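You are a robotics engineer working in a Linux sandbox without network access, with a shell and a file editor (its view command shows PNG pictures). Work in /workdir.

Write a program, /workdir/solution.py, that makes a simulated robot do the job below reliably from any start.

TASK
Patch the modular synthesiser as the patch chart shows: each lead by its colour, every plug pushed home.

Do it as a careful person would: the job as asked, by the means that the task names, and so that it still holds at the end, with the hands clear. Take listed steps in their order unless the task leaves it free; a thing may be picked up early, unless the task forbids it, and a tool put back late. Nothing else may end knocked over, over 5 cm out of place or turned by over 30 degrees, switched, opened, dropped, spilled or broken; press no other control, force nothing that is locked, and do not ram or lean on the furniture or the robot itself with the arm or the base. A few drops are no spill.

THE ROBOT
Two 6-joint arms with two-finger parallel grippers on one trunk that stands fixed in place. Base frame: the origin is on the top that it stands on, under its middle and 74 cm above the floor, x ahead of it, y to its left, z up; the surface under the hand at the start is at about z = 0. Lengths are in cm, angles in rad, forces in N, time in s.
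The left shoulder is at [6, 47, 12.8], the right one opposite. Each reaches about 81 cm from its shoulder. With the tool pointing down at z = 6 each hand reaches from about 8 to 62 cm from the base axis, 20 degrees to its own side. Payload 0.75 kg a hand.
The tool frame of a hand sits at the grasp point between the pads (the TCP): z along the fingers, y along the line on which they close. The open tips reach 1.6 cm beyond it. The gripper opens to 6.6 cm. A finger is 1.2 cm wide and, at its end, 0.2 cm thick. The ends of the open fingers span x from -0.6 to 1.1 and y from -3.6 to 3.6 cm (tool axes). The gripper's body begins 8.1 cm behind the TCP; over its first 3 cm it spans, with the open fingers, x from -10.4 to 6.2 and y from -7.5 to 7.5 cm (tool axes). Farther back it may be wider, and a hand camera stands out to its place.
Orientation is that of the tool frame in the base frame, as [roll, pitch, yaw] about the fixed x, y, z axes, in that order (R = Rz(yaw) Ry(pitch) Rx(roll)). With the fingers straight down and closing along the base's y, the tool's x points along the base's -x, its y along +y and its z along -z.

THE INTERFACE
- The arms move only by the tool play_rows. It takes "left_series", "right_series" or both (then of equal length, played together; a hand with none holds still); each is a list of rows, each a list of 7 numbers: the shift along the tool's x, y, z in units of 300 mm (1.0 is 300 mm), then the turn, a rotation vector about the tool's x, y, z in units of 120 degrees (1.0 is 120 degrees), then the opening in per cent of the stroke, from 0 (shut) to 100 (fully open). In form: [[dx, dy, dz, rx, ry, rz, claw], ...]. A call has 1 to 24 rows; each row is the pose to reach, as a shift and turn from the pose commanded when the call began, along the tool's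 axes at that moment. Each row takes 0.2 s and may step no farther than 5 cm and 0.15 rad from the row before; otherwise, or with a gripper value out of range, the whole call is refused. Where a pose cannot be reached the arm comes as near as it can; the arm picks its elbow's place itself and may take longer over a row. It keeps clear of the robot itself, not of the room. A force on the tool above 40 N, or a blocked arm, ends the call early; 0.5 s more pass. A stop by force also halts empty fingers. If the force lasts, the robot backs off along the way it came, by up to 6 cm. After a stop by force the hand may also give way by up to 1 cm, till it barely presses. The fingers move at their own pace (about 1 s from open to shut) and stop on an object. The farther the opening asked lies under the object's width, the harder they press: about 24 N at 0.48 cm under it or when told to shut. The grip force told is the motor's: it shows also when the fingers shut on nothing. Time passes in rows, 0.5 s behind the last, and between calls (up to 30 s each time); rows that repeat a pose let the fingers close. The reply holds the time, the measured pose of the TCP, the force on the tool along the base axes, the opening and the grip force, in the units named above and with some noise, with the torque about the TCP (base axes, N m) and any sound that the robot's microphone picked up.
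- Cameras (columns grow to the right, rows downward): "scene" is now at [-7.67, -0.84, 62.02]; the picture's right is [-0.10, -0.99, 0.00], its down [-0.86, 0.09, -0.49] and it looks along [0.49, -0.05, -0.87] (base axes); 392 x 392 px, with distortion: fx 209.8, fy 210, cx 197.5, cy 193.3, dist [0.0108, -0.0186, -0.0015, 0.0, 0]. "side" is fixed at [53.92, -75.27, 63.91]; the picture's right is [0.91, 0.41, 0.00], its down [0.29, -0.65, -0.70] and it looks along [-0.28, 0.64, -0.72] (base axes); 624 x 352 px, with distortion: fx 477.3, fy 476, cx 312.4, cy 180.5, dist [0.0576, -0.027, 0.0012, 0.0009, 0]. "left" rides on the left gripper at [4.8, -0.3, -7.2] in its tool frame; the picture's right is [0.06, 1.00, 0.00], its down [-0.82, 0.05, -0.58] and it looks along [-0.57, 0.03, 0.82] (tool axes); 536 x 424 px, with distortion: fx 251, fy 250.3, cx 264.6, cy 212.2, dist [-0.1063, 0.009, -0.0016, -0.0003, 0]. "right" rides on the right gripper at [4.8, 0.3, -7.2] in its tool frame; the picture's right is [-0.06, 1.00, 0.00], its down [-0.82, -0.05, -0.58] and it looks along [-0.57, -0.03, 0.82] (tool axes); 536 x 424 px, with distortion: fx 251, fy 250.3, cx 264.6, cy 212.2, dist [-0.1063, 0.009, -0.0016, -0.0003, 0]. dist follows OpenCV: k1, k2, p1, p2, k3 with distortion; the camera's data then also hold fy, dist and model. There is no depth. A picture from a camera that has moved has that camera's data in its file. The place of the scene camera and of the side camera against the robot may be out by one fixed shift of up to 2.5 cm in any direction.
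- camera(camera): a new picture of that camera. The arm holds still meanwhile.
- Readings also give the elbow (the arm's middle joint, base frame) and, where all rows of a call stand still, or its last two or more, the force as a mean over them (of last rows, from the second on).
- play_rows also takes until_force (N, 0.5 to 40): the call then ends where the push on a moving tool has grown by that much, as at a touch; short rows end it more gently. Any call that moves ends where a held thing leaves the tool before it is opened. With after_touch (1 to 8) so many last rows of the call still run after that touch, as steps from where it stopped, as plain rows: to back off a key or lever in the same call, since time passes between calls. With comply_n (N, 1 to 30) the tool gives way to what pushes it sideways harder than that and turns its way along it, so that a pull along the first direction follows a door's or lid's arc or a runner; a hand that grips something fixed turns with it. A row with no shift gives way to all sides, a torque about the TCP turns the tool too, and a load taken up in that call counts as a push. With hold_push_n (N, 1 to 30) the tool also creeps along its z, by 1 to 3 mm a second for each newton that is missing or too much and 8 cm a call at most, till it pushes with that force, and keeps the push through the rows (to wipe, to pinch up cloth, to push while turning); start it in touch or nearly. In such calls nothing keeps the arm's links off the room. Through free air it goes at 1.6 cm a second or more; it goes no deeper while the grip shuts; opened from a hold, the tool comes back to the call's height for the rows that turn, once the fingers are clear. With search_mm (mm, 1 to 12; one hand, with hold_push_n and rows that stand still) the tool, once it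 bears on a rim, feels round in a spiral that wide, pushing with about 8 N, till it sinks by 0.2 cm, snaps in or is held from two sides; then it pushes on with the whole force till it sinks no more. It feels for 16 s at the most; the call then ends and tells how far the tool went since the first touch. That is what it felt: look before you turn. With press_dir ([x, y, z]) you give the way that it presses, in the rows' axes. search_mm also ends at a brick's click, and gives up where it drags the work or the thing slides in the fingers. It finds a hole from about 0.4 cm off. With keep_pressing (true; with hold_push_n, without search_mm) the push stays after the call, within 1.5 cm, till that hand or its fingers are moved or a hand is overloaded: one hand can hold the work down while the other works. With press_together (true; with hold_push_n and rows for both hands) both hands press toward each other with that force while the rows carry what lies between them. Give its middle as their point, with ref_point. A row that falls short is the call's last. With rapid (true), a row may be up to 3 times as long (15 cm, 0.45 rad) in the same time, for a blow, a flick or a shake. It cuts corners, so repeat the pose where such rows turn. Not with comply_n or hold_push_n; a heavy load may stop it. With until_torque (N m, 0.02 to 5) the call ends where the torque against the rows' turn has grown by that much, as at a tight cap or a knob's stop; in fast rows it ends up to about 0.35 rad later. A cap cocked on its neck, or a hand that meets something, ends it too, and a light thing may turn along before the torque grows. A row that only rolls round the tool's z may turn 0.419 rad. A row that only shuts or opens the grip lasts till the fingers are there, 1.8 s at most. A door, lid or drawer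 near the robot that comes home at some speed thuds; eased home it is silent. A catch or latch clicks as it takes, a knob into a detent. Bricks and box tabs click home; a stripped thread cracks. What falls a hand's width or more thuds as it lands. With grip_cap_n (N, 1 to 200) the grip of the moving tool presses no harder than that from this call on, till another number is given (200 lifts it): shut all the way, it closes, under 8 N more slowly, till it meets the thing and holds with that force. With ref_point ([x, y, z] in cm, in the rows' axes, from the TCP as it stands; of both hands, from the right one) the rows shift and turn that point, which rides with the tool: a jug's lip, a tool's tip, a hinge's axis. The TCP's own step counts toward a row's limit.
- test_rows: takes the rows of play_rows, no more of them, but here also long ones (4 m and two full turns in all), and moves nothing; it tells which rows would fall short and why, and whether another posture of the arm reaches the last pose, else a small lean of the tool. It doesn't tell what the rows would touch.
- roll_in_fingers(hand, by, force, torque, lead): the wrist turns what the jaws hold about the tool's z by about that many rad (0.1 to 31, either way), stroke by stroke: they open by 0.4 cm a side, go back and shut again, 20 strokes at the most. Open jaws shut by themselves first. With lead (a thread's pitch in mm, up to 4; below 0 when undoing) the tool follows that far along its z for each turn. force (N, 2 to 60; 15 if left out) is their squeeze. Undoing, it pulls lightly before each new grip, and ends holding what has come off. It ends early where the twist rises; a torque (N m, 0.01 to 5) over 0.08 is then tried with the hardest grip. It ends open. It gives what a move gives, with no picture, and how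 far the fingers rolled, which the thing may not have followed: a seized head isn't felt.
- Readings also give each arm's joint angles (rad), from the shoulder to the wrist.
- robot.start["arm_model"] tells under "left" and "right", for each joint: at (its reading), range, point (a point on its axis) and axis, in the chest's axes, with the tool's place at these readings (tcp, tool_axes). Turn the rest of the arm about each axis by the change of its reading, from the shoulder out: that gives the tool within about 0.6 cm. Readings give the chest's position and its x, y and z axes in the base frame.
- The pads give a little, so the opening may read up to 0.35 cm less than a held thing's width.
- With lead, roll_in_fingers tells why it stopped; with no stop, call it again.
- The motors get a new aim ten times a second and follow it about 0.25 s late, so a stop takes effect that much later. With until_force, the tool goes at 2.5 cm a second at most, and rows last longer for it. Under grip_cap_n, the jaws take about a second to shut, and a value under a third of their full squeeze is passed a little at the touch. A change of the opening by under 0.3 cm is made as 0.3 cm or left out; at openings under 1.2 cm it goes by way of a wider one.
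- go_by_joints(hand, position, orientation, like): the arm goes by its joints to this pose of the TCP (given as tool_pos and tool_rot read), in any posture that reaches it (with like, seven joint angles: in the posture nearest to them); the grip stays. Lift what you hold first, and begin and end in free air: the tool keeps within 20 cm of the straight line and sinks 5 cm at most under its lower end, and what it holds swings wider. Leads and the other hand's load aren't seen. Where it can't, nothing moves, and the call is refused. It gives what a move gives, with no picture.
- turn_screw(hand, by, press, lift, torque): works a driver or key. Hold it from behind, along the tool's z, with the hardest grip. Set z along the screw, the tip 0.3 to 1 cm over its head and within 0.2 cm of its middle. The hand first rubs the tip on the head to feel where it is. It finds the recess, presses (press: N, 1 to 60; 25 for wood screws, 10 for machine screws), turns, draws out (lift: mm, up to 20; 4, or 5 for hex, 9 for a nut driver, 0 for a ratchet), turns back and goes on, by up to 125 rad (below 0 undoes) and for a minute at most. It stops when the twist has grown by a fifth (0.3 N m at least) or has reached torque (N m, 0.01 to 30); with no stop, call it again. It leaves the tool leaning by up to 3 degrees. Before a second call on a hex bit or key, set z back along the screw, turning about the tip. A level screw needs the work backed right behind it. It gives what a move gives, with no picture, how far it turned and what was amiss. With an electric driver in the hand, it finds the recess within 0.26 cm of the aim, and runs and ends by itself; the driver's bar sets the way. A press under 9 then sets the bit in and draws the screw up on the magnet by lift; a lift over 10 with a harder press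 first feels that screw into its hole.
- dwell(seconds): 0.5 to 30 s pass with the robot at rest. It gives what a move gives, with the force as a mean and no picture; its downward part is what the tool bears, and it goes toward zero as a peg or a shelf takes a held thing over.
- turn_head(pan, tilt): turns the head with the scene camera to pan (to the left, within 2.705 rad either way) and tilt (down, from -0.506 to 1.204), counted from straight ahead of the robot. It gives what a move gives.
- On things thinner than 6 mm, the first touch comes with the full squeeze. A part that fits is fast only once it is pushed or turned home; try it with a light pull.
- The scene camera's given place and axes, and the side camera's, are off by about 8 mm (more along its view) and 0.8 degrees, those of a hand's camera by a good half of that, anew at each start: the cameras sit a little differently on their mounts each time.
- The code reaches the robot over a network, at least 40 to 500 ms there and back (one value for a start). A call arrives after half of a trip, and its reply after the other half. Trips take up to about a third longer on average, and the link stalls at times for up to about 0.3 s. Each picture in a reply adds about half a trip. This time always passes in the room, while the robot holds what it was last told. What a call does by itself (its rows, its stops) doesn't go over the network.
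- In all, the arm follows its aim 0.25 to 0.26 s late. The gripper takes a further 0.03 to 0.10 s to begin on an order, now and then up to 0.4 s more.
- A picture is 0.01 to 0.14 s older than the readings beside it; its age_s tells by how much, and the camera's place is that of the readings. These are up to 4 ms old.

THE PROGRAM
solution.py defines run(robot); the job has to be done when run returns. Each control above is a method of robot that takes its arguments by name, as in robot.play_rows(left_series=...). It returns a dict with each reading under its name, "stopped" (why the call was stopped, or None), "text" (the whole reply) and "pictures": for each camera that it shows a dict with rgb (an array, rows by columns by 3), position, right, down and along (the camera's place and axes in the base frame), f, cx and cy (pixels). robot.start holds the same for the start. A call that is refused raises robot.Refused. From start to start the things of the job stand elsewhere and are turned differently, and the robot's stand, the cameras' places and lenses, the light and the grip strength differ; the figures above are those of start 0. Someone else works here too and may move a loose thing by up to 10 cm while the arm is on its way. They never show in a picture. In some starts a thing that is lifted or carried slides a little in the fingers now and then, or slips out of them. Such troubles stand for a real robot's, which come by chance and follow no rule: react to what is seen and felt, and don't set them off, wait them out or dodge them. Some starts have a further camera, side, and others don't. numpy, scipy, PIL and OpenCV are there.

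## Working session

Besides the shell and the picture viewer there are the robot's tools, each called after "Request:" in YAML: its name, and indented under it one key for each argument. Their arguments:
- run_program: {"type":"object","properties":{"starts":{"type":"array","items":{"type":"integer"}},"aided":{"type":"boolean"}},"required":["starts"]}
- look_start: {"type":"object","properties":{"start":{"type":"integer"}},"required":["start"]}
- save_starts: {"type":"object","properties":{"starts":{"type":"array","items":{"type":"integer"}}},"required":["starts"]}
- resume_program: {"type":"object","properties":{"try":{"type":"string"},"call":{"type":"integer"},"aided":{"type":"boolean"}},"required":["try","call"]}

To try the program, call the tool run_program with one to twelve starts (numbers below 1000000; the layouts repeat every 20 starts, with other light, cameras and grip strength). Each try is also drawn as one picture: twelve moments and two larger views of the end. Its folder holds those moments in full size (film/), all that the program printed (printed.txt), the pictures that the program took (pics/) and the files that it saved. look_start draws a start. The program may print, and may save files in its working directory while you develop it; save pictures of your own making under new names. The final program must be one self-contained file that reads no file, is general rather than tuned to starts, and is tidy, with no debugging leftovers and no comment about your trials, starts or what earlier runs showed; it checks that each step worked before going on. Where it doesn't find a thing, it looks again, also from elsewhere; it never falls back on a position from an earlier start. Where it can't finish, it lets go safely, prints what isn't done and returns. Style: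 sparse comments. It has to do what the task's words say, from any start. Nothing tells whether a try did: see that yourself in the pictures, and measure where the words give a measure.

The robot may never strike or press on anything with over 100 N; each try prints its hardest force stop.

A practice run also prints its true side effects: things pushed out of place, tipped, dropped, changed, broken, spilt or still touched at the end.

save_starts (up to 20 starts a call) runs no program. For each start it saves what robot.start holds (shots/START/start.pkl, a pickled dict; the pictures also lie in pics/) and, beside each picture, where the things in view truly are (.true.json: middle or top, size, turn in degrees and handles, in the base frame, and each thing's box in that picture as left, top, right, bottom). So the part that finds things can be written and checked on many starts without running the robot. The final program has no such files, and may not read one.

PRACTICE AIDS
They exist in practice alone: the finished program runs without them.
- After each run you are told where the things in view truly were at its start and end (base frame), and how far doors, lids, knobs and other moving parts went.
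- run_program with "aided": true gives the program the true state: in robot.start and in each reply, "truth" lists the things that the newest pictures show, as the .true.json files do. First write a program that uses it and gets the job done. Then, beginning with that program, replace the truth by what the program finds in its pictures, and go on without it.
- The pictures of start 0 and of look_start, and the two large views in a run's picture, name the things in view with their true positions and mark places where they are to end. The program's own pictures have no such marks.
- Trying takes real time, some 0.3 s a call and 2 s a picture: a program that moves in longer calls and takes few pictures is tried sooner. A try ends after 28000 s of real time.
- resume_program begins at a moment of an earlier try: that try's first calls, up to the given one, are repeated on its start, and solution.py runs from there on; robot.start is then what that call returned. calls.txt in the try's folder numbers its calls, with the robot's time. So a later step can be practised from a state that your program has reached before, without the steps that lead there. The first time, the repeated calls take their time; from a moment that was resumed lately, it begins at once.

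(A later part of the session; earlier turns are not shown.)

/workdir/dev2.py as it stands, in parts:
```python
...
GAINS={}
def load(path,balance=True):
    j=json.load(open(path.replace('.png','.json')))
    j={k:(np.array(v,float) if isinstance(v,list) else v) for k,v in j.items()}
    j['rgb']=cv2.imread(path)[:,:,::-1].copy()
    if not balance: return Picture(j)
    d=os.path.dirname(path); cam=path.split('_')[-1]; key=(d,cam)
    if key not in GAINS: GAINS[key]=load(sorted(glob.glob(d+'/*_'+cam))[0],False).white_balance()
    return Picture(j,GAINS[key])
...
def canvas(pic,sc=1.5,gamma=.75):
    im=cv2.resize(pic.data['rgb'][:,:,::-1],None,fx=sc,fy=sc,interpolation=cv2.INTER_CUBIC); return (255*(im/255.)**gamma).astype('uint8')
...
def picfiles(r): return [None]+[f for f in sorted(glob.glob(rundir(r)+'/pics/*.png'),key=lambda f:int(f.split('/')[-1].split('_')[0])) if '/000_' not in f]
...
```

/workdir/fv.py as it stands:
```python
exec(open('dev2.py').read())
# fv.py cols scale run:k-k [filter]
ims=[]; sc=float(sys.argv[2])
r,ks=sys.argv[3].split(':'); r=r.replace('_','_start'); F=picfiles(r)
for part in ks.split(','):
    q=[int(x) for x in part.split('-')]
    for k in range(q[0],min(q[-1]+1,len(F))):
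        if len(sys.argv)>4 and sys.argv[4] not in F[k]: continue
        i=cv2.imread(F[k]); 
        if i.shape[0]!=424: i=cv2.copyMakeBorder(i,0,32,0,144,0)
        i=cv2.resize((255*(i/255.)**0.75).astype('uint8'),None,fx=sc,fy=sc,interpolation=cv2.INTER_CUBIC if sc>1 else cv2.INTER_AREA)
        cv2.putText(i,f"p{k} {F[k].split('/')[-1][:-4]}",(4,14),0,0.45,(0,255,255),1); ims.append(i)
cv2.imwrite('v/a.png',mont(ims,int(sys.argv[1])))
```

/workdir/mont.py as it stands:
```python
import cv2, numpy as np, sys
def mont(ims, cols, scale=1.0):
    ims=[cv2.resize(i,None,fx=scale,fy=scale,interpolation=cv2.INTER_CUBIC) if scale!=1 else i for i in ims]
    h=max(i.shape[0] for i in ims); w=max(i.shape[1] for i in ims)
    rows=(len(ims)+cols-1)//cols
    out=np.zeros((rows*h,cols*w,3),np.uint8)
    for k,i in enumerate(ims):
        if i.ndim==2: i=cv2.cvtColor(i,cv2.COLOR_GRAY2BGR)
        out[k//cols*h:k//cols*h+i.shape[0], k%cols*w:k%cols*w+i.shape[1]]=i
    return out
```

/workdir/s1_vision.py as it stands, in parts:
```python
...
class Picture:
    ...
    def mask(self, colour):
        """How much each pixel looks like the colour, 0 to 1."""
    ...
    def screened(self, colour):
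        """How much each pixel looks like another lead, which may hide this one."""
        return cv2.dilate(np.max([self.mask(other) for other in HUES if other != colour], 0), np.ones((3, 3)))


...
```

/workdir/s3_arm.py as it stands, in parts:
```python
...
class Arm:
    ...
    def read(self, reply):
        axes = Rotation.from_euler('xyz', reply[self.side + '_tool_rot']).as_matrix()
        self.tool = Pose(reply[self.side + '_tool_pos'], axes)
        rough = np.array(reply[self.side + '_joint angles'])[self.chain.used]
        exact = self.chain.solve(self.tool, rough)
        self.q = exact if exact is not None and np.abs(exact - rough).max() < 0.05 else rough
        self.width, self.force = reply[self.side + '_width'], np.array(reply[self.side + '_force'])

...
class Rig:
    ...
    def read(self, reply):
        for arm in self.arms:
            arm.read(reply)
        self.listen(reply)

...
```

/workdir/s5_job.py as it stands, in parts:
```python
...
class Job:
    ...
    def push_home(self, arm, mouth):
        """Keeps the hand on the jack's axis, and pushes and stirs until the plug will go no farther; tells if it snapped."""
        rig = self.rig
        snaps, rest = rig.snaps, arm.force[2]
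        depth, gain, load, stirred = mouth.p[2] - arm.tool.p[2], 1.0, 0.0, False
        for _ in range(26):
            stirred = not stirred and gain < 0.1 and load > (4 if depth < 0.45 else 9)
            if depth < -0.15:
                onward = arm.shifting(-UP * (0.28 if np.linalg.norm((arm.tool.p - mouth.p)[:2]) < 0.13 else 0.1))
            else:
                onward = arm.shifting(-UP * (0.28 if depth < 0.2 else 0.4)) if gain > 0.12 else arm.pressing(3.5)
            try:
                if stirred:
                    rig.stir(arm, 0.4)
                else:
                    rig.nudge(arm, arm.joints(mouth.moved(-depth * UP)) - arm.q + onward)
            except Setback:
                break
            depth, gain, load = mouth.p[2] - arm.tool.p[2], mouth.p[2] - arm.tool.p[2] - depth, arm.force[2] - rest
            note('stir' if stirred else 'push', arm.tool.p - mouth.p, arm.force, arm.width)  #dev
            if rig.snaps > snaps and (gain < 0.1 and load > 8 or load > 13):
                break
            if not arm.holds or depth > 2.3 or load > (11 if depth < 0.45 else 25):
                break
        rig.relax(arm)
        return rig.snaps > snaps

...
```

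View /workdir/v/a.png

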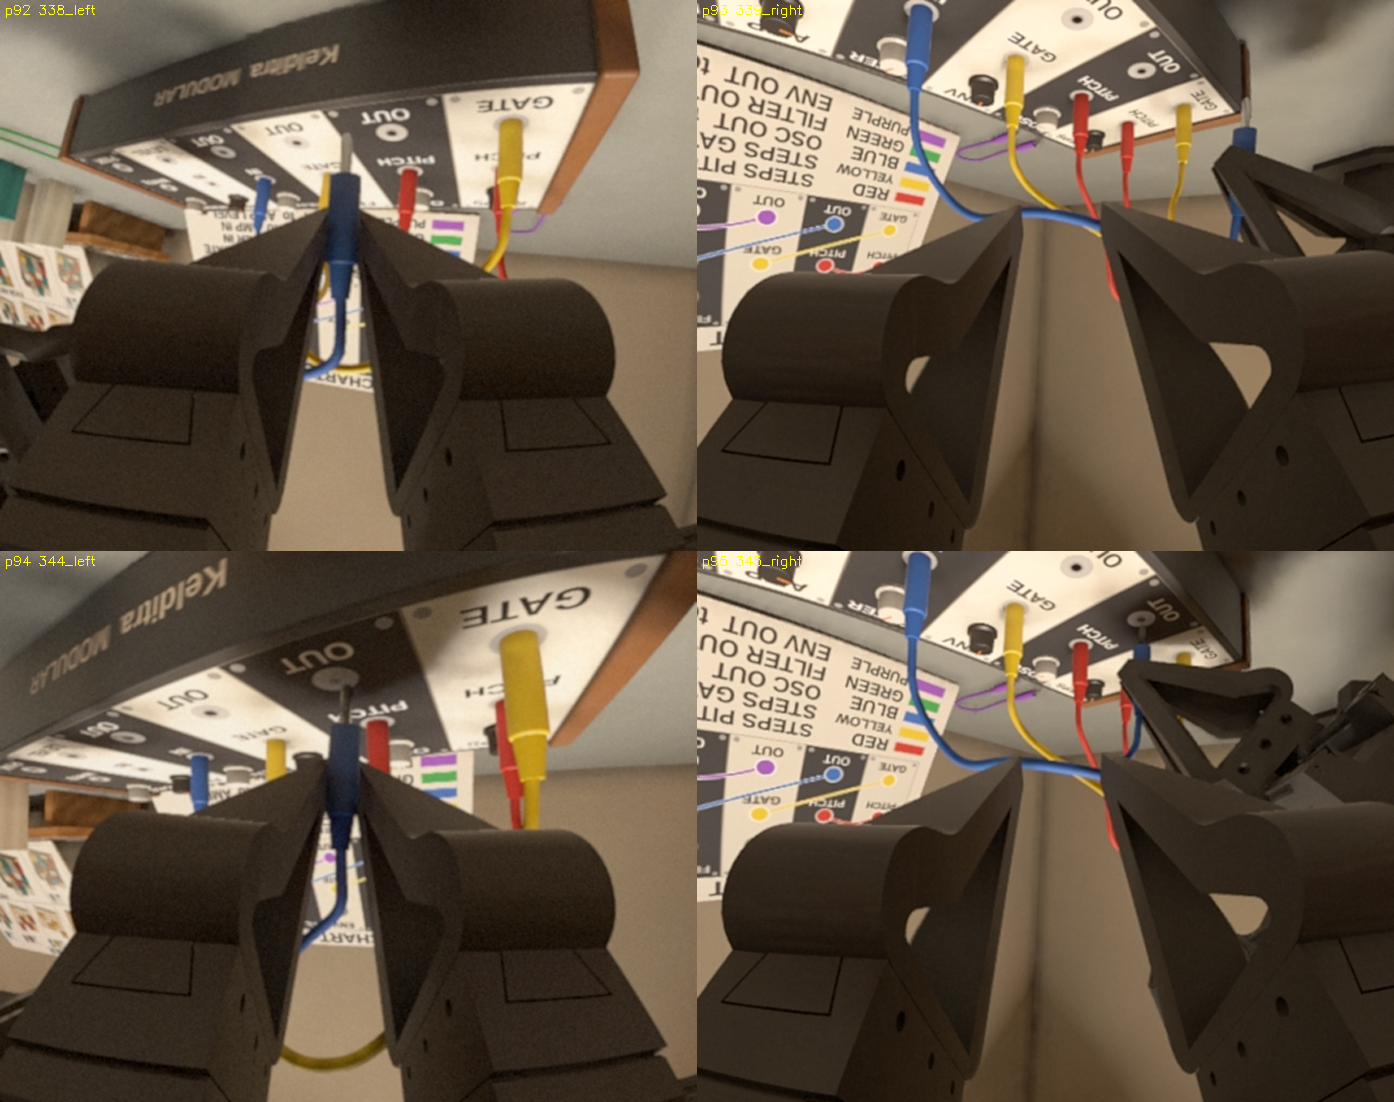

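```bash
cd /workdir && cat > t40.py <<'EOF'
exec(open('dev2.py').read())
F=picfiles('033_start203')
for k in (92,94):
    pic=load(F[k]); print(F[k],GAINS)
    for (x,y) in ((264,140),(264,150),(264,165),(264,180),(264,195),(264,210),(264,225),(250,160),(280,160)):
        hue=np.degrees(np.arctan2(pic.chroma[y,x,1],pic.chroma[y,x,0]))
        print((x,y),pic.rgb[y,x].round(),'hue',hue.round(),'vivid',pic.vivid[y,x].round(2),'mask',pic.mask('blue')[y,x].round(2),'scr',pic.screened('blue')[y,x].round(2))
ims=[]
for k in (92,94,95):
    pic=load(F[k]); 
    box=(slice(40,300),slice(200,330)) if k!=95 else (slice(20,280),slice(280,410))
    for a in (canvas(pic,1)[box],np.dstack([pic.mask('blue')*255]*3).astype('u1')[box],np.dstack([pic.screened('blue')*255]*3).astype('u1')[box]):
        ims.append(cv2.resize(a,None,fx=1.2,fy=1.2))
cv2.imwrite('v/b.png',mont(ims,9))
EOF
python3 t40.py; python3 fv.py 6 0.45 033_206:7-48
```

```text
runs/033_start203/pics/338_left.png {('runs/033_start203/pics', 'left.png'): array([0.911, 1.   , 1.189], dtype=float32)}
(264, 140) [33. 35. 47.] hue 108.0 vivid 0.37 mask 1.0 scr 0.0
(264, 150) [29. 33. 44.] hue 111.0 vivid 0.39 mask 1.0 scr 0.0
(264, 165) [25. 30. 44.] hue 114.0 vivid 0.47 mask 1.0 scr 0.0
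(264, 180) [21. 28. 45.] hue 119.0 vivid 0.54 mask 1.0 scr 0.0
(264, 195) [19. 29. 47.] hue 124.0 vivid 0.61 mask 1.0 scr 0.0
(264, 210) [18. 31. 53.] hue 127.0 vivid 0.68 mask 1.0 scr 0.0
(264, 225) [21. 31. 51.] hue 121.0 vivid 0.62 mask 1.0 scr 0.0
(250, 160) [87. 67. 27.] hue -75.0 vivid 0.58 mask 0.0 scr 1.0
(280, 160) [170. 152. 132.] hue 66.0 vivid 0.03 mask 0.0 scr 0.0
runs/033_start203/pics/344_left.png {('runs/033_start203/pics', 'left.png'): array([0.911, 1.   , 1.189], dtype=float32)}
(264, 140) [31. 33. 43.] hue 112.0 vivid 0.36 mask 0.95 scr 0.0
(264, 150) [29. 33. 44.] hue 113.0 vivid 0.38 mask 1.0 scr 0.0
(264, 165) [23. 29. 39.] hue 119.0 vivid 0.4 mask 1.0 scr 0.0
(264, 180) [19. 21. 26.] hue 112.0 vivid 0.31 mask 0.86 scr 0.0
(264, 195) [13. 16. 22.] hue 115.0 vivid 0.35 mask 1.0 scr 0.0
(264, 210) [ 7. 11. 22.] hue 111.0 vivid 0.57 mask 1.0 scr 0.0
(264, 225) [ 9. 11. 23.] hue 102.0 vivid 0.57 mask 0.46 scr 0.0
(250, 160) [83. 73. 63.] hue 21.0 vivid 0.04 mask 0.0 scr 0.0
(280, 160) [186. 168. 153.] hue 74.0 vivid 0.07 mask 0.0 scr 0.0
```

View /workdir/v/b.png

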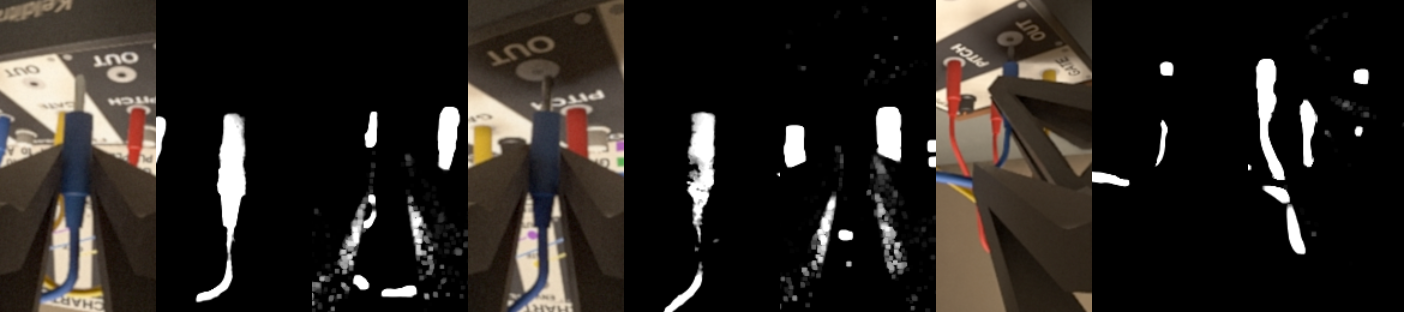

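View /workdir/v/a.png

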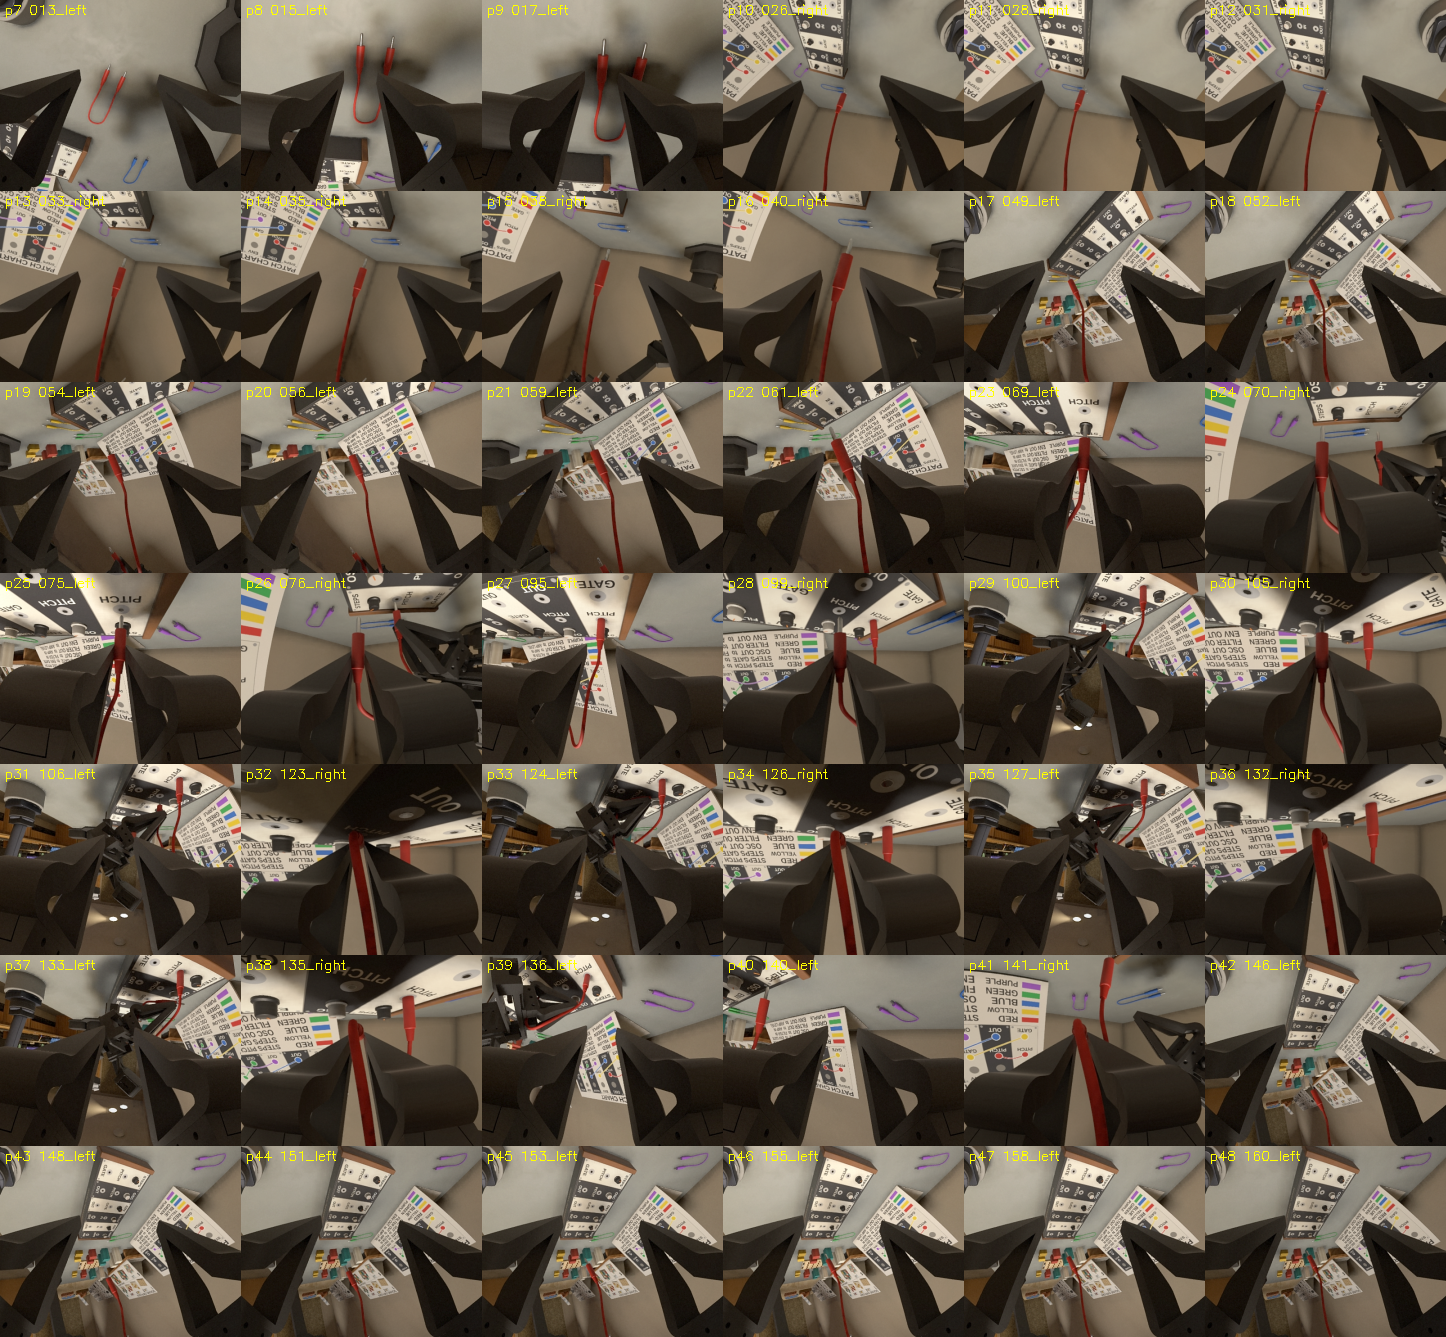

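```bash
cd /workdir && python3 fv.py 3 0.9 033_206:28-41,66 && sed -n 80,140p runs/033_start206/calls.txt | tr '\n' ';'
```

```text
80 119.0 s play_rows;81 120.8 s play_rows;82 121.0 s camera;83 121.2 s camera;84 123.8 s play_rows;85 124.9 s play_rows;86 125.9 s play_rows;87 126.0 s camera;88 126.3 s camera;89 127.7 s play_rows;90 128.7 s play_rows;91 129.8 s play_rows;92 130.8 s play_rows;93 132.0 s play_rows;94 134.3 s play_rows;95 135.3 s play_rows;96 136.3 s play_rows;97 137.4 s play_rows;98 138.6 s play_rows;99 139.6 s play_rows;100 141.9 s play_rows;101 142.9 s play_rows;102 144.0 s play_rows;103 144.2 s camera;104 144.5 s camera;105 147.3 s play_rows;106 147.4 s camera;107 147.7 s camera;108 150.5 s play_rows;109 151.6 s play_rows;110 152.6 s play_rows;111 152.7 s camera;112 153.0 s camera;113 158.0 s play_rows;114 158.1 s camera;115 158.4 s camera;116 161.6 s play_rows;117 163.3 s play_rows;118 163.4 s camera;119 164.0 s camera;120 168.7 s play_rows;121 172.9 s play_rows;122 177.4 s play_rows;123 177.5 s camera;124 178.8 s dwell;125 179.0 s camera;126 182.8 s dwell;127 182.9 s camera;128 186.8 s dwell;129 186.9 s camera;130 190.8 s dwell;131 190.9 s camera;132 194.8 s dwell;133 194.9 s camera;134 198.8 s dwell;135 198.9 s camera;136 201.6 s play_rows;137 201.7 s camera;138 203.0 s dwell;139 203.1 s camera;140 206.5 s play_rows;
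```

View /workdir/v/a.png

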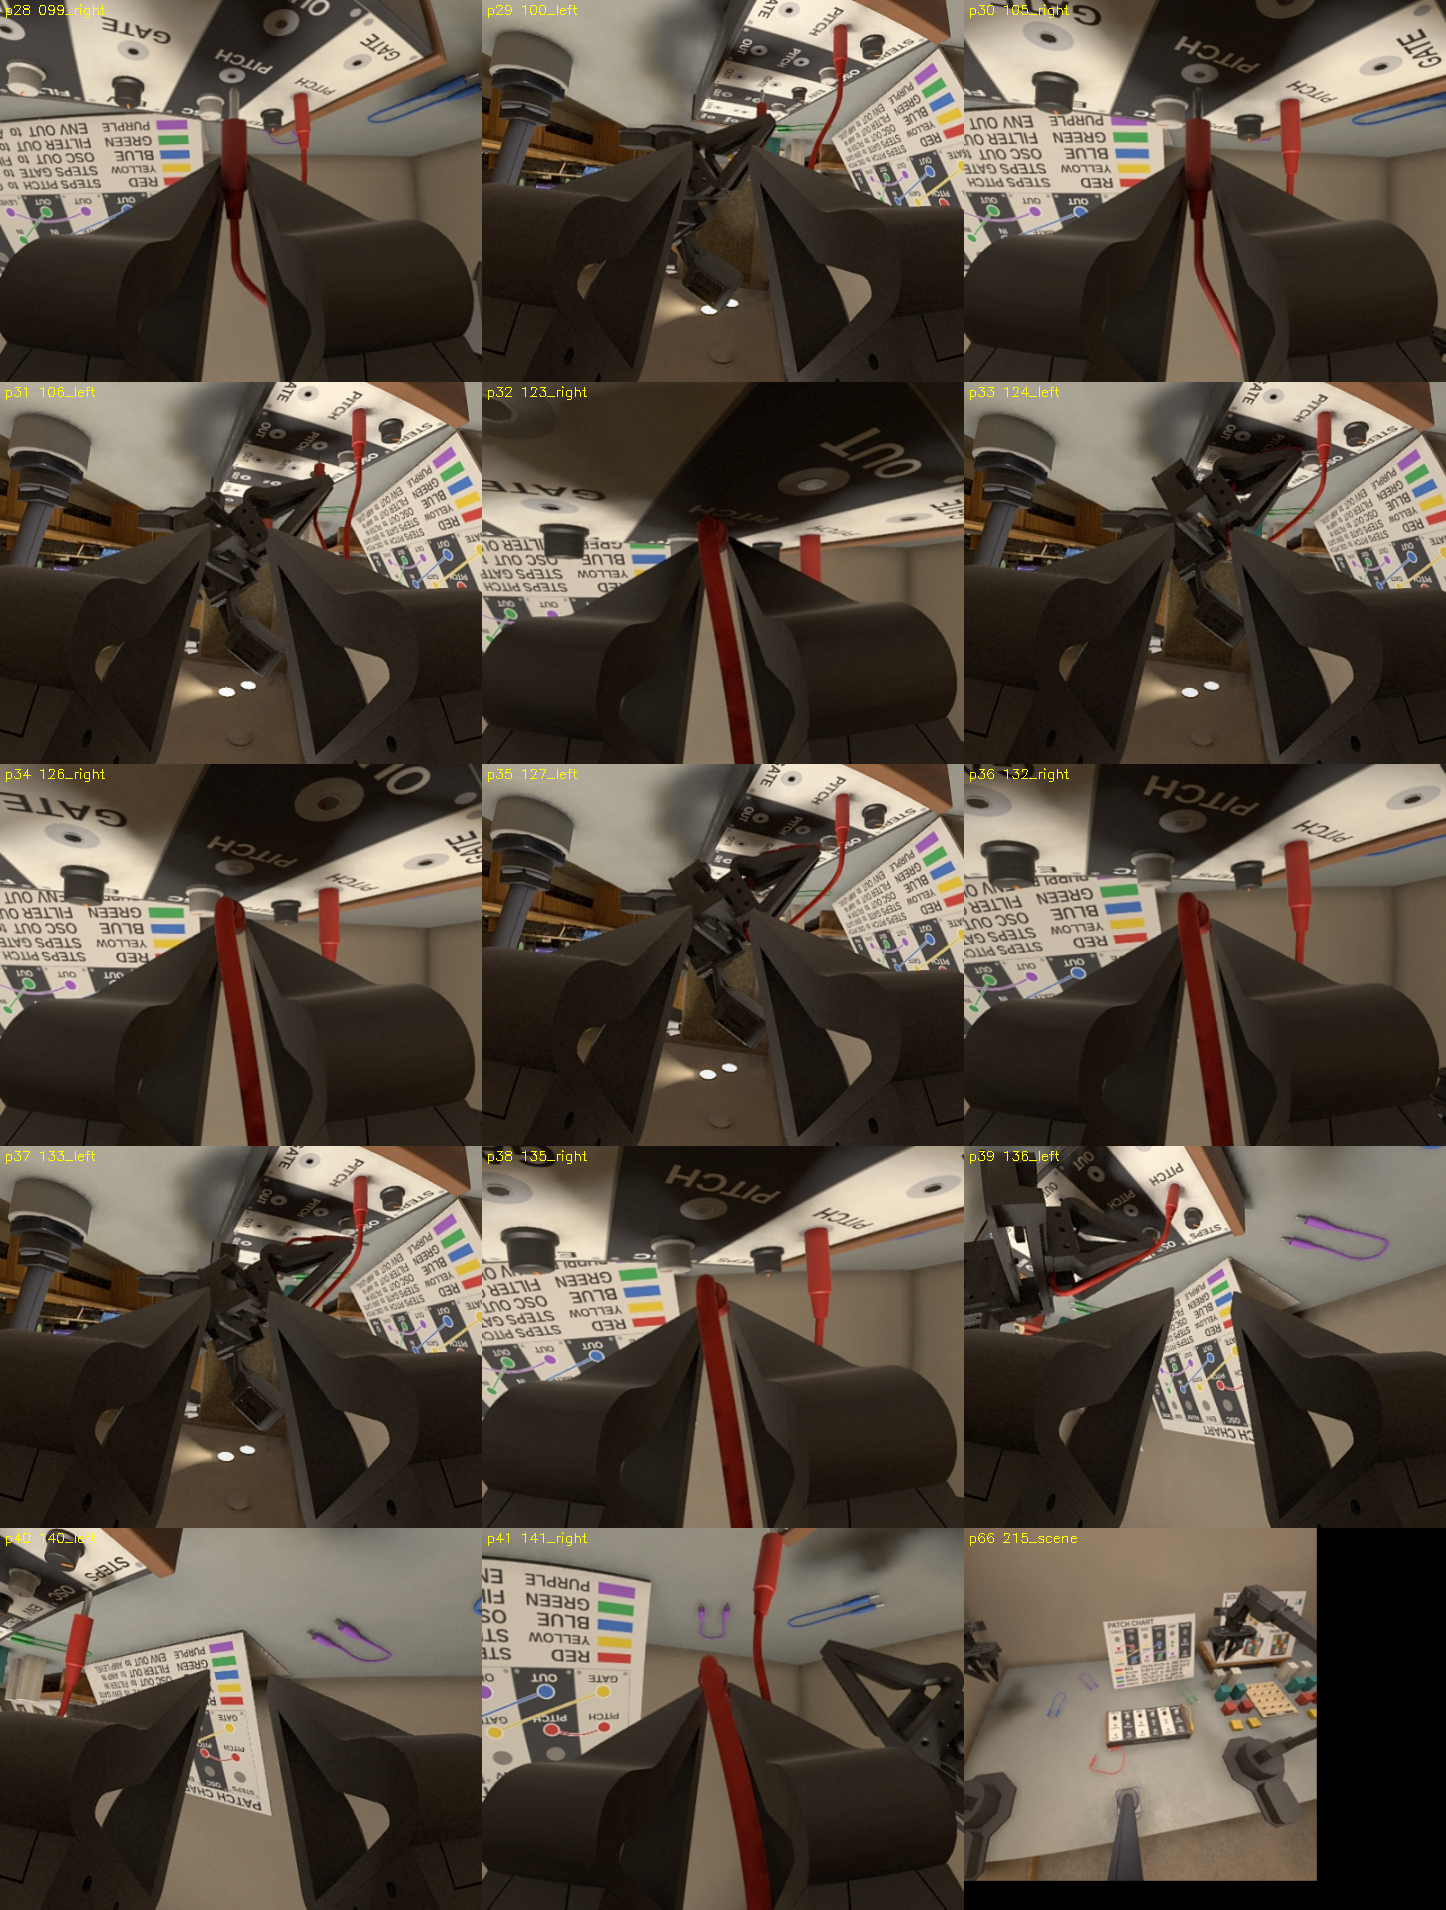

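```bash
cd /workdir && python3 fv.py 7 0.38 033_214:140-209
```

```text
(no output)
```

View /workdir/v/a.png

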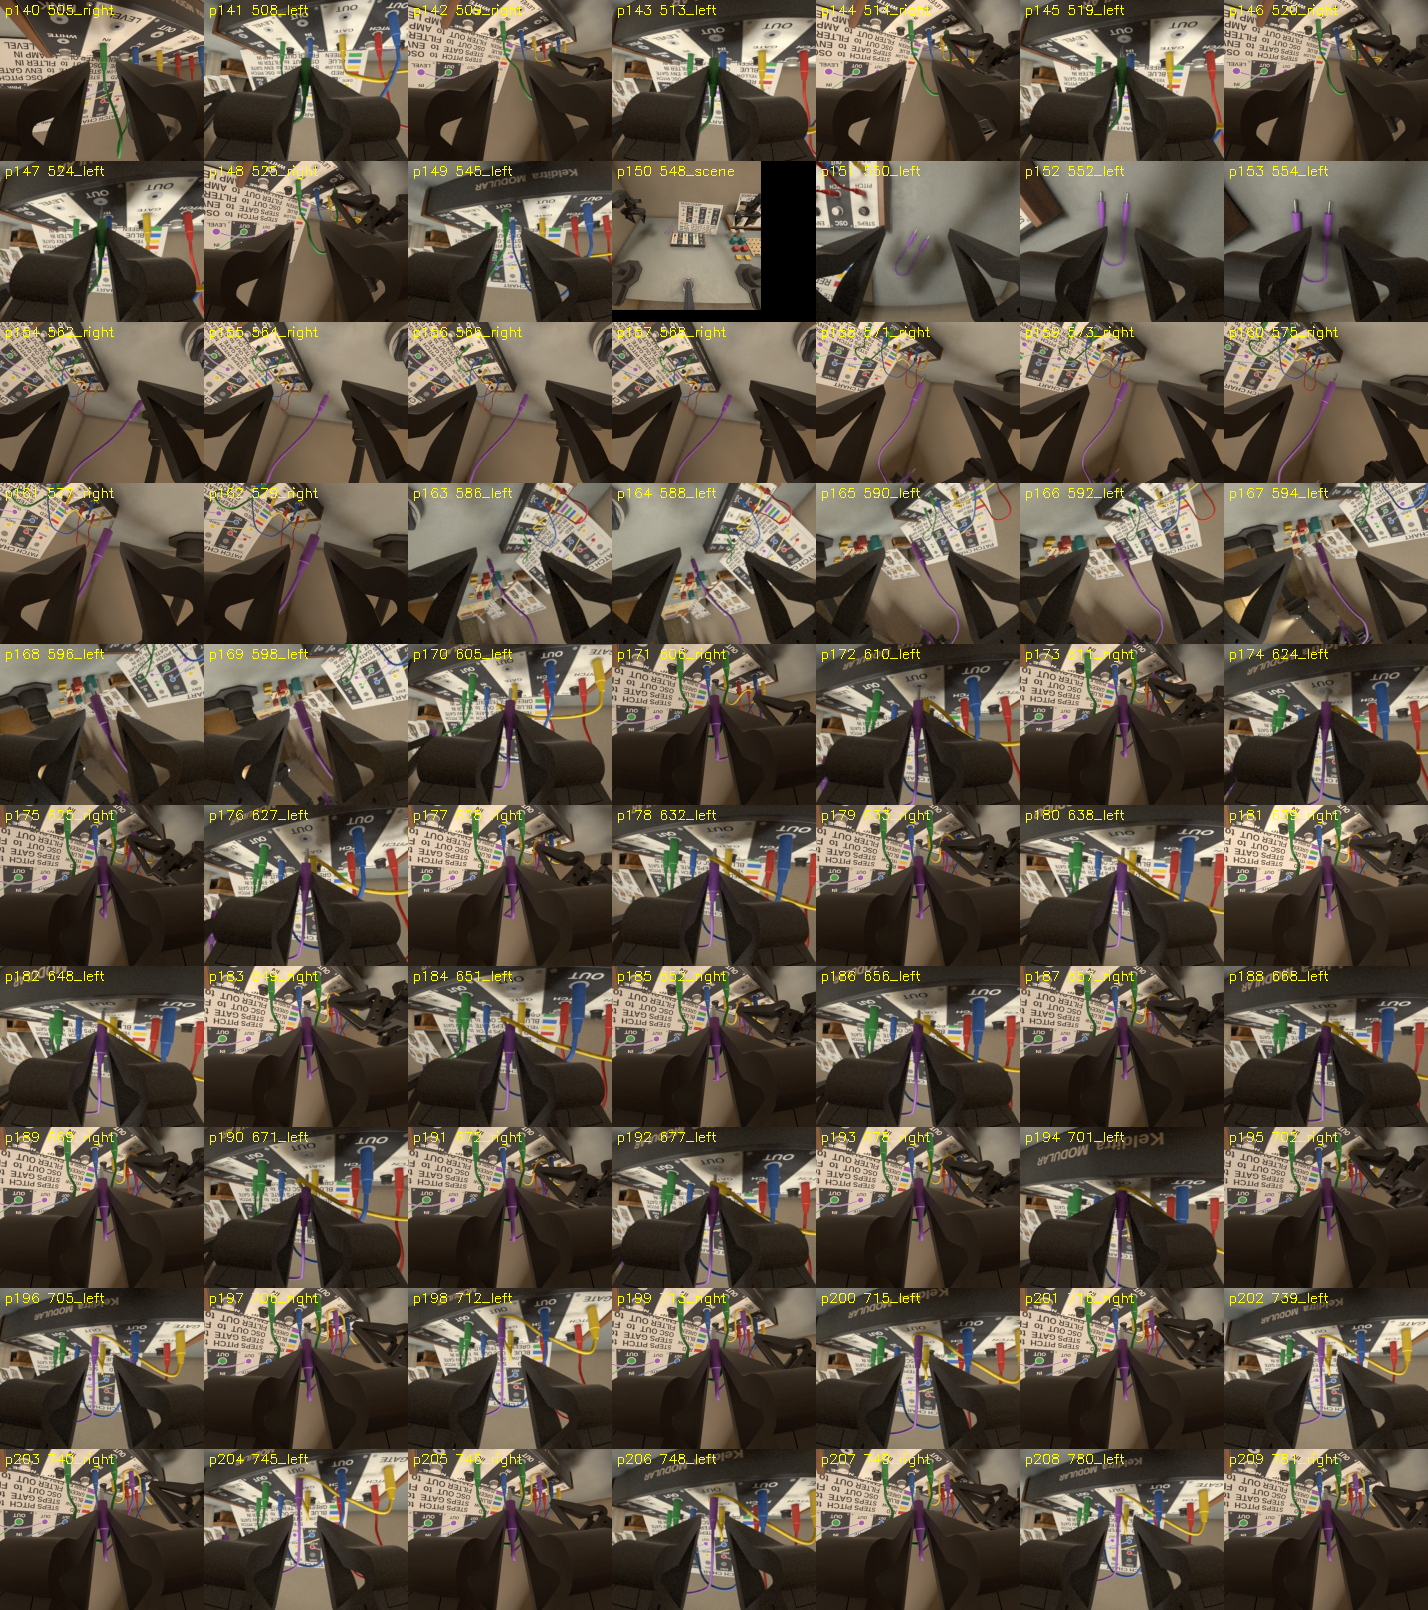

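```bash
cd /workdir && python3 fv.py 7 0.38 033_203:104-173
```

```text
(no output)
```

View /workdir/v/a.png

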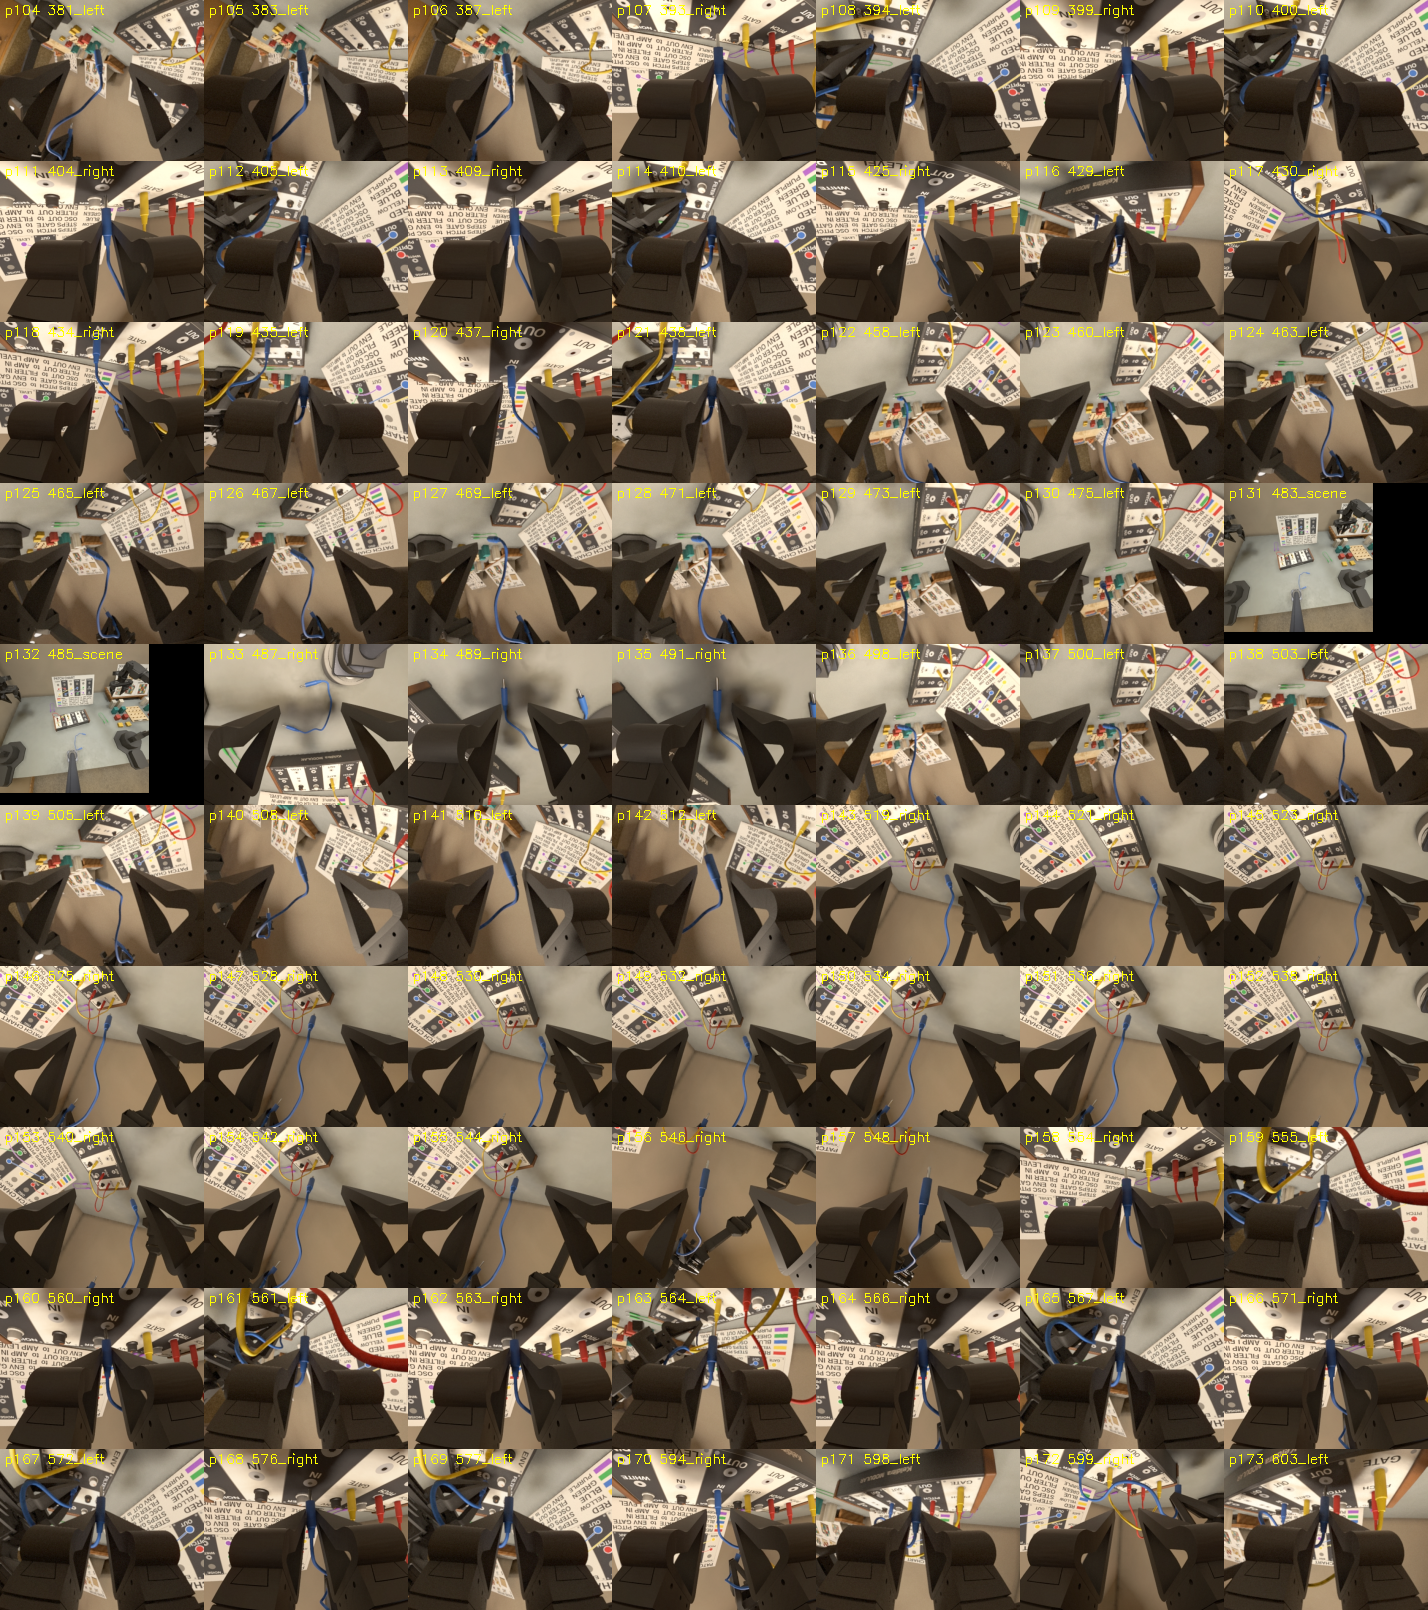

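```bash
cd /workdir && for d in runs/02[7-9]_* runs/03*; do n=$(grep -c Setback $d/printed.txt); [ $n -gt 0 ] && echo "$(basename $d) $n: $(grep Setback $d/printed.txt | head -4 | sed 's/Setback: //' | cut -c1-45 | tr '\n' '|') $(grep -E 'Not done|All leads' $d/printed.txt)"; done; ls -d runs/02[7-9]_* runs/03* | cut -c6-8 | uniq -c; cat n.sh; grep -n '#dev' s5_job.py | cut -c1-220
```

```text
028_start53 1: <run_path>.the right hand cannot reach [  3.9| 
030_start57 1: the plug is not home.| All leads are patched.
030_start64 1: the plug sits badly in the fingers.| All leads are patched.
030_start67 1: the plug is not home.| All leads are patched.
030_start68 2: a move was cut short: stopped in row 1 (left |the plug sits badly in the fingers.| All leads are patched.
030_start70 1: the plug sits badly in the fingers.| All leads are patched.
030_start73 15: the hanging plug has got away.|the hanging plug has got away.|the hanging plug has got away.|the plug is not where it was.| 
030_start75 15: no plug hangs where it can be taken.|no plug hangs where it can be taken.|no plug hangs where it can be taken.|no plug hangs where it can be taken.| 
031_start101 6: the held plug is not made out.|the held plug is not made out.|the hanging plug was missed.|the hanging plug was missed.| All leads are patched.
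031_start84 1: the panel is not made out.| All leads are patched.
031_start87 1: the plug is not home.| All leads are patched.
032_start101 2: the hanging plug was missed.|<run_path>.the left hand cannot reach [17.3  | 
033_start200 1: the plug is not home.| All leads are patched.
033_start202 1: the plug sits badly in the fingers.| All leads are patched.
033_start203 29: the held plug is not made out.|the held plug is not made out.|no plug hangs where it can be taken.|no plug hangs where it can be taken.| Not done: blue.
033_start206 56: the held plug is not made out.|the plug is not in its jack.|the hanging plug was missed.|no plug hangs where it can be taken.| Not done: red, yellow.
033_start214 8: the plug is not home.|the plug is not home.|the plug is not home.|the plug is not home.| All leads are patched.
      1 027
      1 028
      1 029
     12 030
     12 031
      1 032
     10 033
#!/bin/bash
# n.sh [run] [grep pattern] : condensed notes
d=$(ls -td runs/*|head -1); [ "$1" != last ] && d=$(ls -td runs/$1*|head -1)
grep -v '^  ' $d/notes.txt | grep -E "${2:-.}" | sed 's/np.float64//g; s/  */ /g; s/\[ /[/g' | cut -c1-${W:-200}
47:        note('fingers', arm.side, share, eye.p - arm.mount.p)  #dev
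85:                    note('chart read', share, self.patch)  #dev
146:            mark_plug(pic, pic.pose, plug)  #dev
147:            note('lying', middle_of(plug), plug.R[:, 2], [fit[1] for fit in fits])  #dev
154:        mark_plug(pic, pic.pose, seen)  #dev
155:        note('closer', middle_of(seen), seen.R[:, 2], share)  #dev
220:        note('pinch', arm.side, way, lean)  #dev
227:        note('touched', arm.force)  #dev
231:        note('pinched', arm.width, arm.force, arm.tool.p - self.pinch(plug, way, lean).p)  #dev
253:        note('draw out', gaps.min(), edge, stops and (heading_of(-stops[0].R[:, 0]), degrees_between(stops[0].R @ arm.plug.R[:, 2], UP)))  #dev
306:                    mark_plug(pic, pic.pose, plug)  #dev
307:                    note('hanging', size, middle_of(plug), plug.R[:, 2], share, true_plugs(colour))  #dev
368:            note('take', *arm.tool.gap(goal), hands_apart(goal, holder.tool))  #dev
382:                note('leaning back')  #dev
396:        note('axes', heading_of(R[:, 2]), degrees_between(R[:, 2], -UP), plug.R[:, 2] @ R)  #dev
400:            note('wide turn', len(wide))  #dev
409:            note('taken', arm.width, arm.plug.p, grip_angle(arm))  #dev
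450:            note('panel', arm.side, met, share, (pic.pose @ eye.inv()).p)  #dev
457:            mark(pic, pic.project(PANEL.P, eye))  #dev
478:            note('plug', shares, 'in hand', (tool.inv() @ plug).p, (tool.inv() @ plug).R[:, 2], 'face', plug.p, 'axis', plug.R[:2, 2], true_plugs(colour))  #dev
487:        for pic, eye in views: mark_plug(pic, eye, plug)  #dev
498:        for view in views: mark_plug(*view, plug)  #dev
499:        note('proud', colour, jack, plug.p[2], np.array(shares))  #dev
583:        note('watch', self.room.synth.inv() @ tool.p - jack_point(jack), heading_of(tool.R[:, 2]), degrees_between(tool.R[:, 2], -UP))  #dev
595:        checkpoint(self, f'over {jack}')  #dev
605:                note('WATCH ANEW')  #dev
626:            note('HOVER', miss, degrees_between(plug.R[:, 2], -UP), 'angle', grip_angle(arm))  #dev
650:            note('stir' if stirred else 'push', arm.tool.p - mouth.p, arm.force, arm.width)  #dev
688:        note('NO SNAP', miss)  #dev
720:        note('regripped', arm.width)  #dev
743:            note('pull', arm.tool.p - start.p, arm.force, arm.width)  #dev
785:            note('SETBACK', setback)  #dev
786:            count_setback()  #dev
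812:            checkpoint(self, colour)  #dev
819:            checkpoint(self, 'inspected')  #dev
```

```bash
cd /workdir && for d in runs/030_* runs/031_*; do b=$(basename $d); echo "$b: $(grep -c 'NO SNAP' $d/notes.txt) nosnap, $(grep -c HOVER $d/notes.txt) hovers, $(grep -c 'WATCH ANEW' $d/notes.txt) anew"; grep -E 'NO SNAP' $d/notes.txt | cut -c1-100; done
```

```text
030_start57: 2 nosnap, 15 hovers, 0 anew
[97 p38] NO SNAP [ 0.13  0.25 -0.03]
[439 p133] NO SNAP [ 0.07 -0.05 -0.98]
030_start58: 1 nosnap, 13 hovers, 0 anew
[189 p62] NO SNAP [-0.06  0.13  0.  ]
030_start59: 0 nosnap, 12 hovers, 0 anew
030_start64: 0 nosnap, 18 hovers, 0 anew
030_start67: 1 nosnap, 11 hovers, 0 anew
[297 p89] NO SNAP [ 0.09 -0.02 -0.91]
030_start68: 1 nosnap, 18 hovers, 0 anew
[452 p139] NO SNAP [-0.34  0.07  0.02]
030_start70: 1 nosnap, 16 hovers, 0 anew
[556 p168] NO SNAP [-0.03  0.16 -0.05]
030_start72: 2 nosnap, 14 hovers, 0 anew
[189 p63] NO SNAP [-0.1   0.17 -0.04]
[330 p104] NO SNAP [ 0.22  0.12 -0.07]
030_start73: 2 nosnap, 17 hovers, 0 anew
[501 p181] NO SNAP [-0.14  0.32 -0.1 ]
[641 p227] NO SNAP [-0.13  0.03 -0.06]
030_start75: 0 nosnap, 7 hovers, 0 anew
030_start76: 1 nosnap, 15 hovers, 0 anew
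[186 p61] NO SNAP [-0.    0.18 -0.04]
030_start81: 2 nosnap, 22 hovers, 0 anew
[317 p101] NO SNAP [-0.14  0.29 -0.03]
[472 p146] NO SNAP [0.46 0.01 0.08]
031_start101: 0 nosnap, 19 hovers, 0 anew
031_start84: 1 nosnap, 20 hovers, 1 anew
[308 p97] NO SNAP [-0.02  0.27 -0.04]
031_start87: 1 nosnap, 11 hovers, 0 anew
[402 p121] NO SNAP [-0.1   0.15 -0.03]
031_start88: 1 nosnap, 20 hovers, 1 anew
[315 p101] NO SNAP [-0.1   0.37 -0.04]
031_start89: 4 nosnap, 17 hovers, 0 anew
[279 p88] NO SNAP [ 0.01  0.21 -0.04]
[394 p122] NO SNAP [-0.31  0.3   0.12]
[437 p133] NO SNAP [ 0.11  0.24 -0.05]
[545 p167] NO SNAP [-0.07  0.17 -0.04]
031_start90: 0 nosnap, 15 hovers, 0 anew
031_start91: 0 nosnap, 14 hovers, 0 anew
031_start92: 1 nosnap, 19 hovers, 0 anew
[565 p170] NO SNAP [-0.33 -0.08 -0.02]
031_start93: 1 nosnap, 21 hovers, 0 anew
[548 p167] NO SNAP [-0.22  0.23 -0.05]
031_start95: 1 nosnap, 11 hovers, 0 anew
[185 p60] NO SNAP [-0.03  0.36  0.06]
031_start96: 1 nosnap, 15 hovers, 0 anew
[405 p124] NO SNAP [-0.24  0.32 -0.11]
031_start97: 0 nosnap, 11 hovers, 1 anew
```

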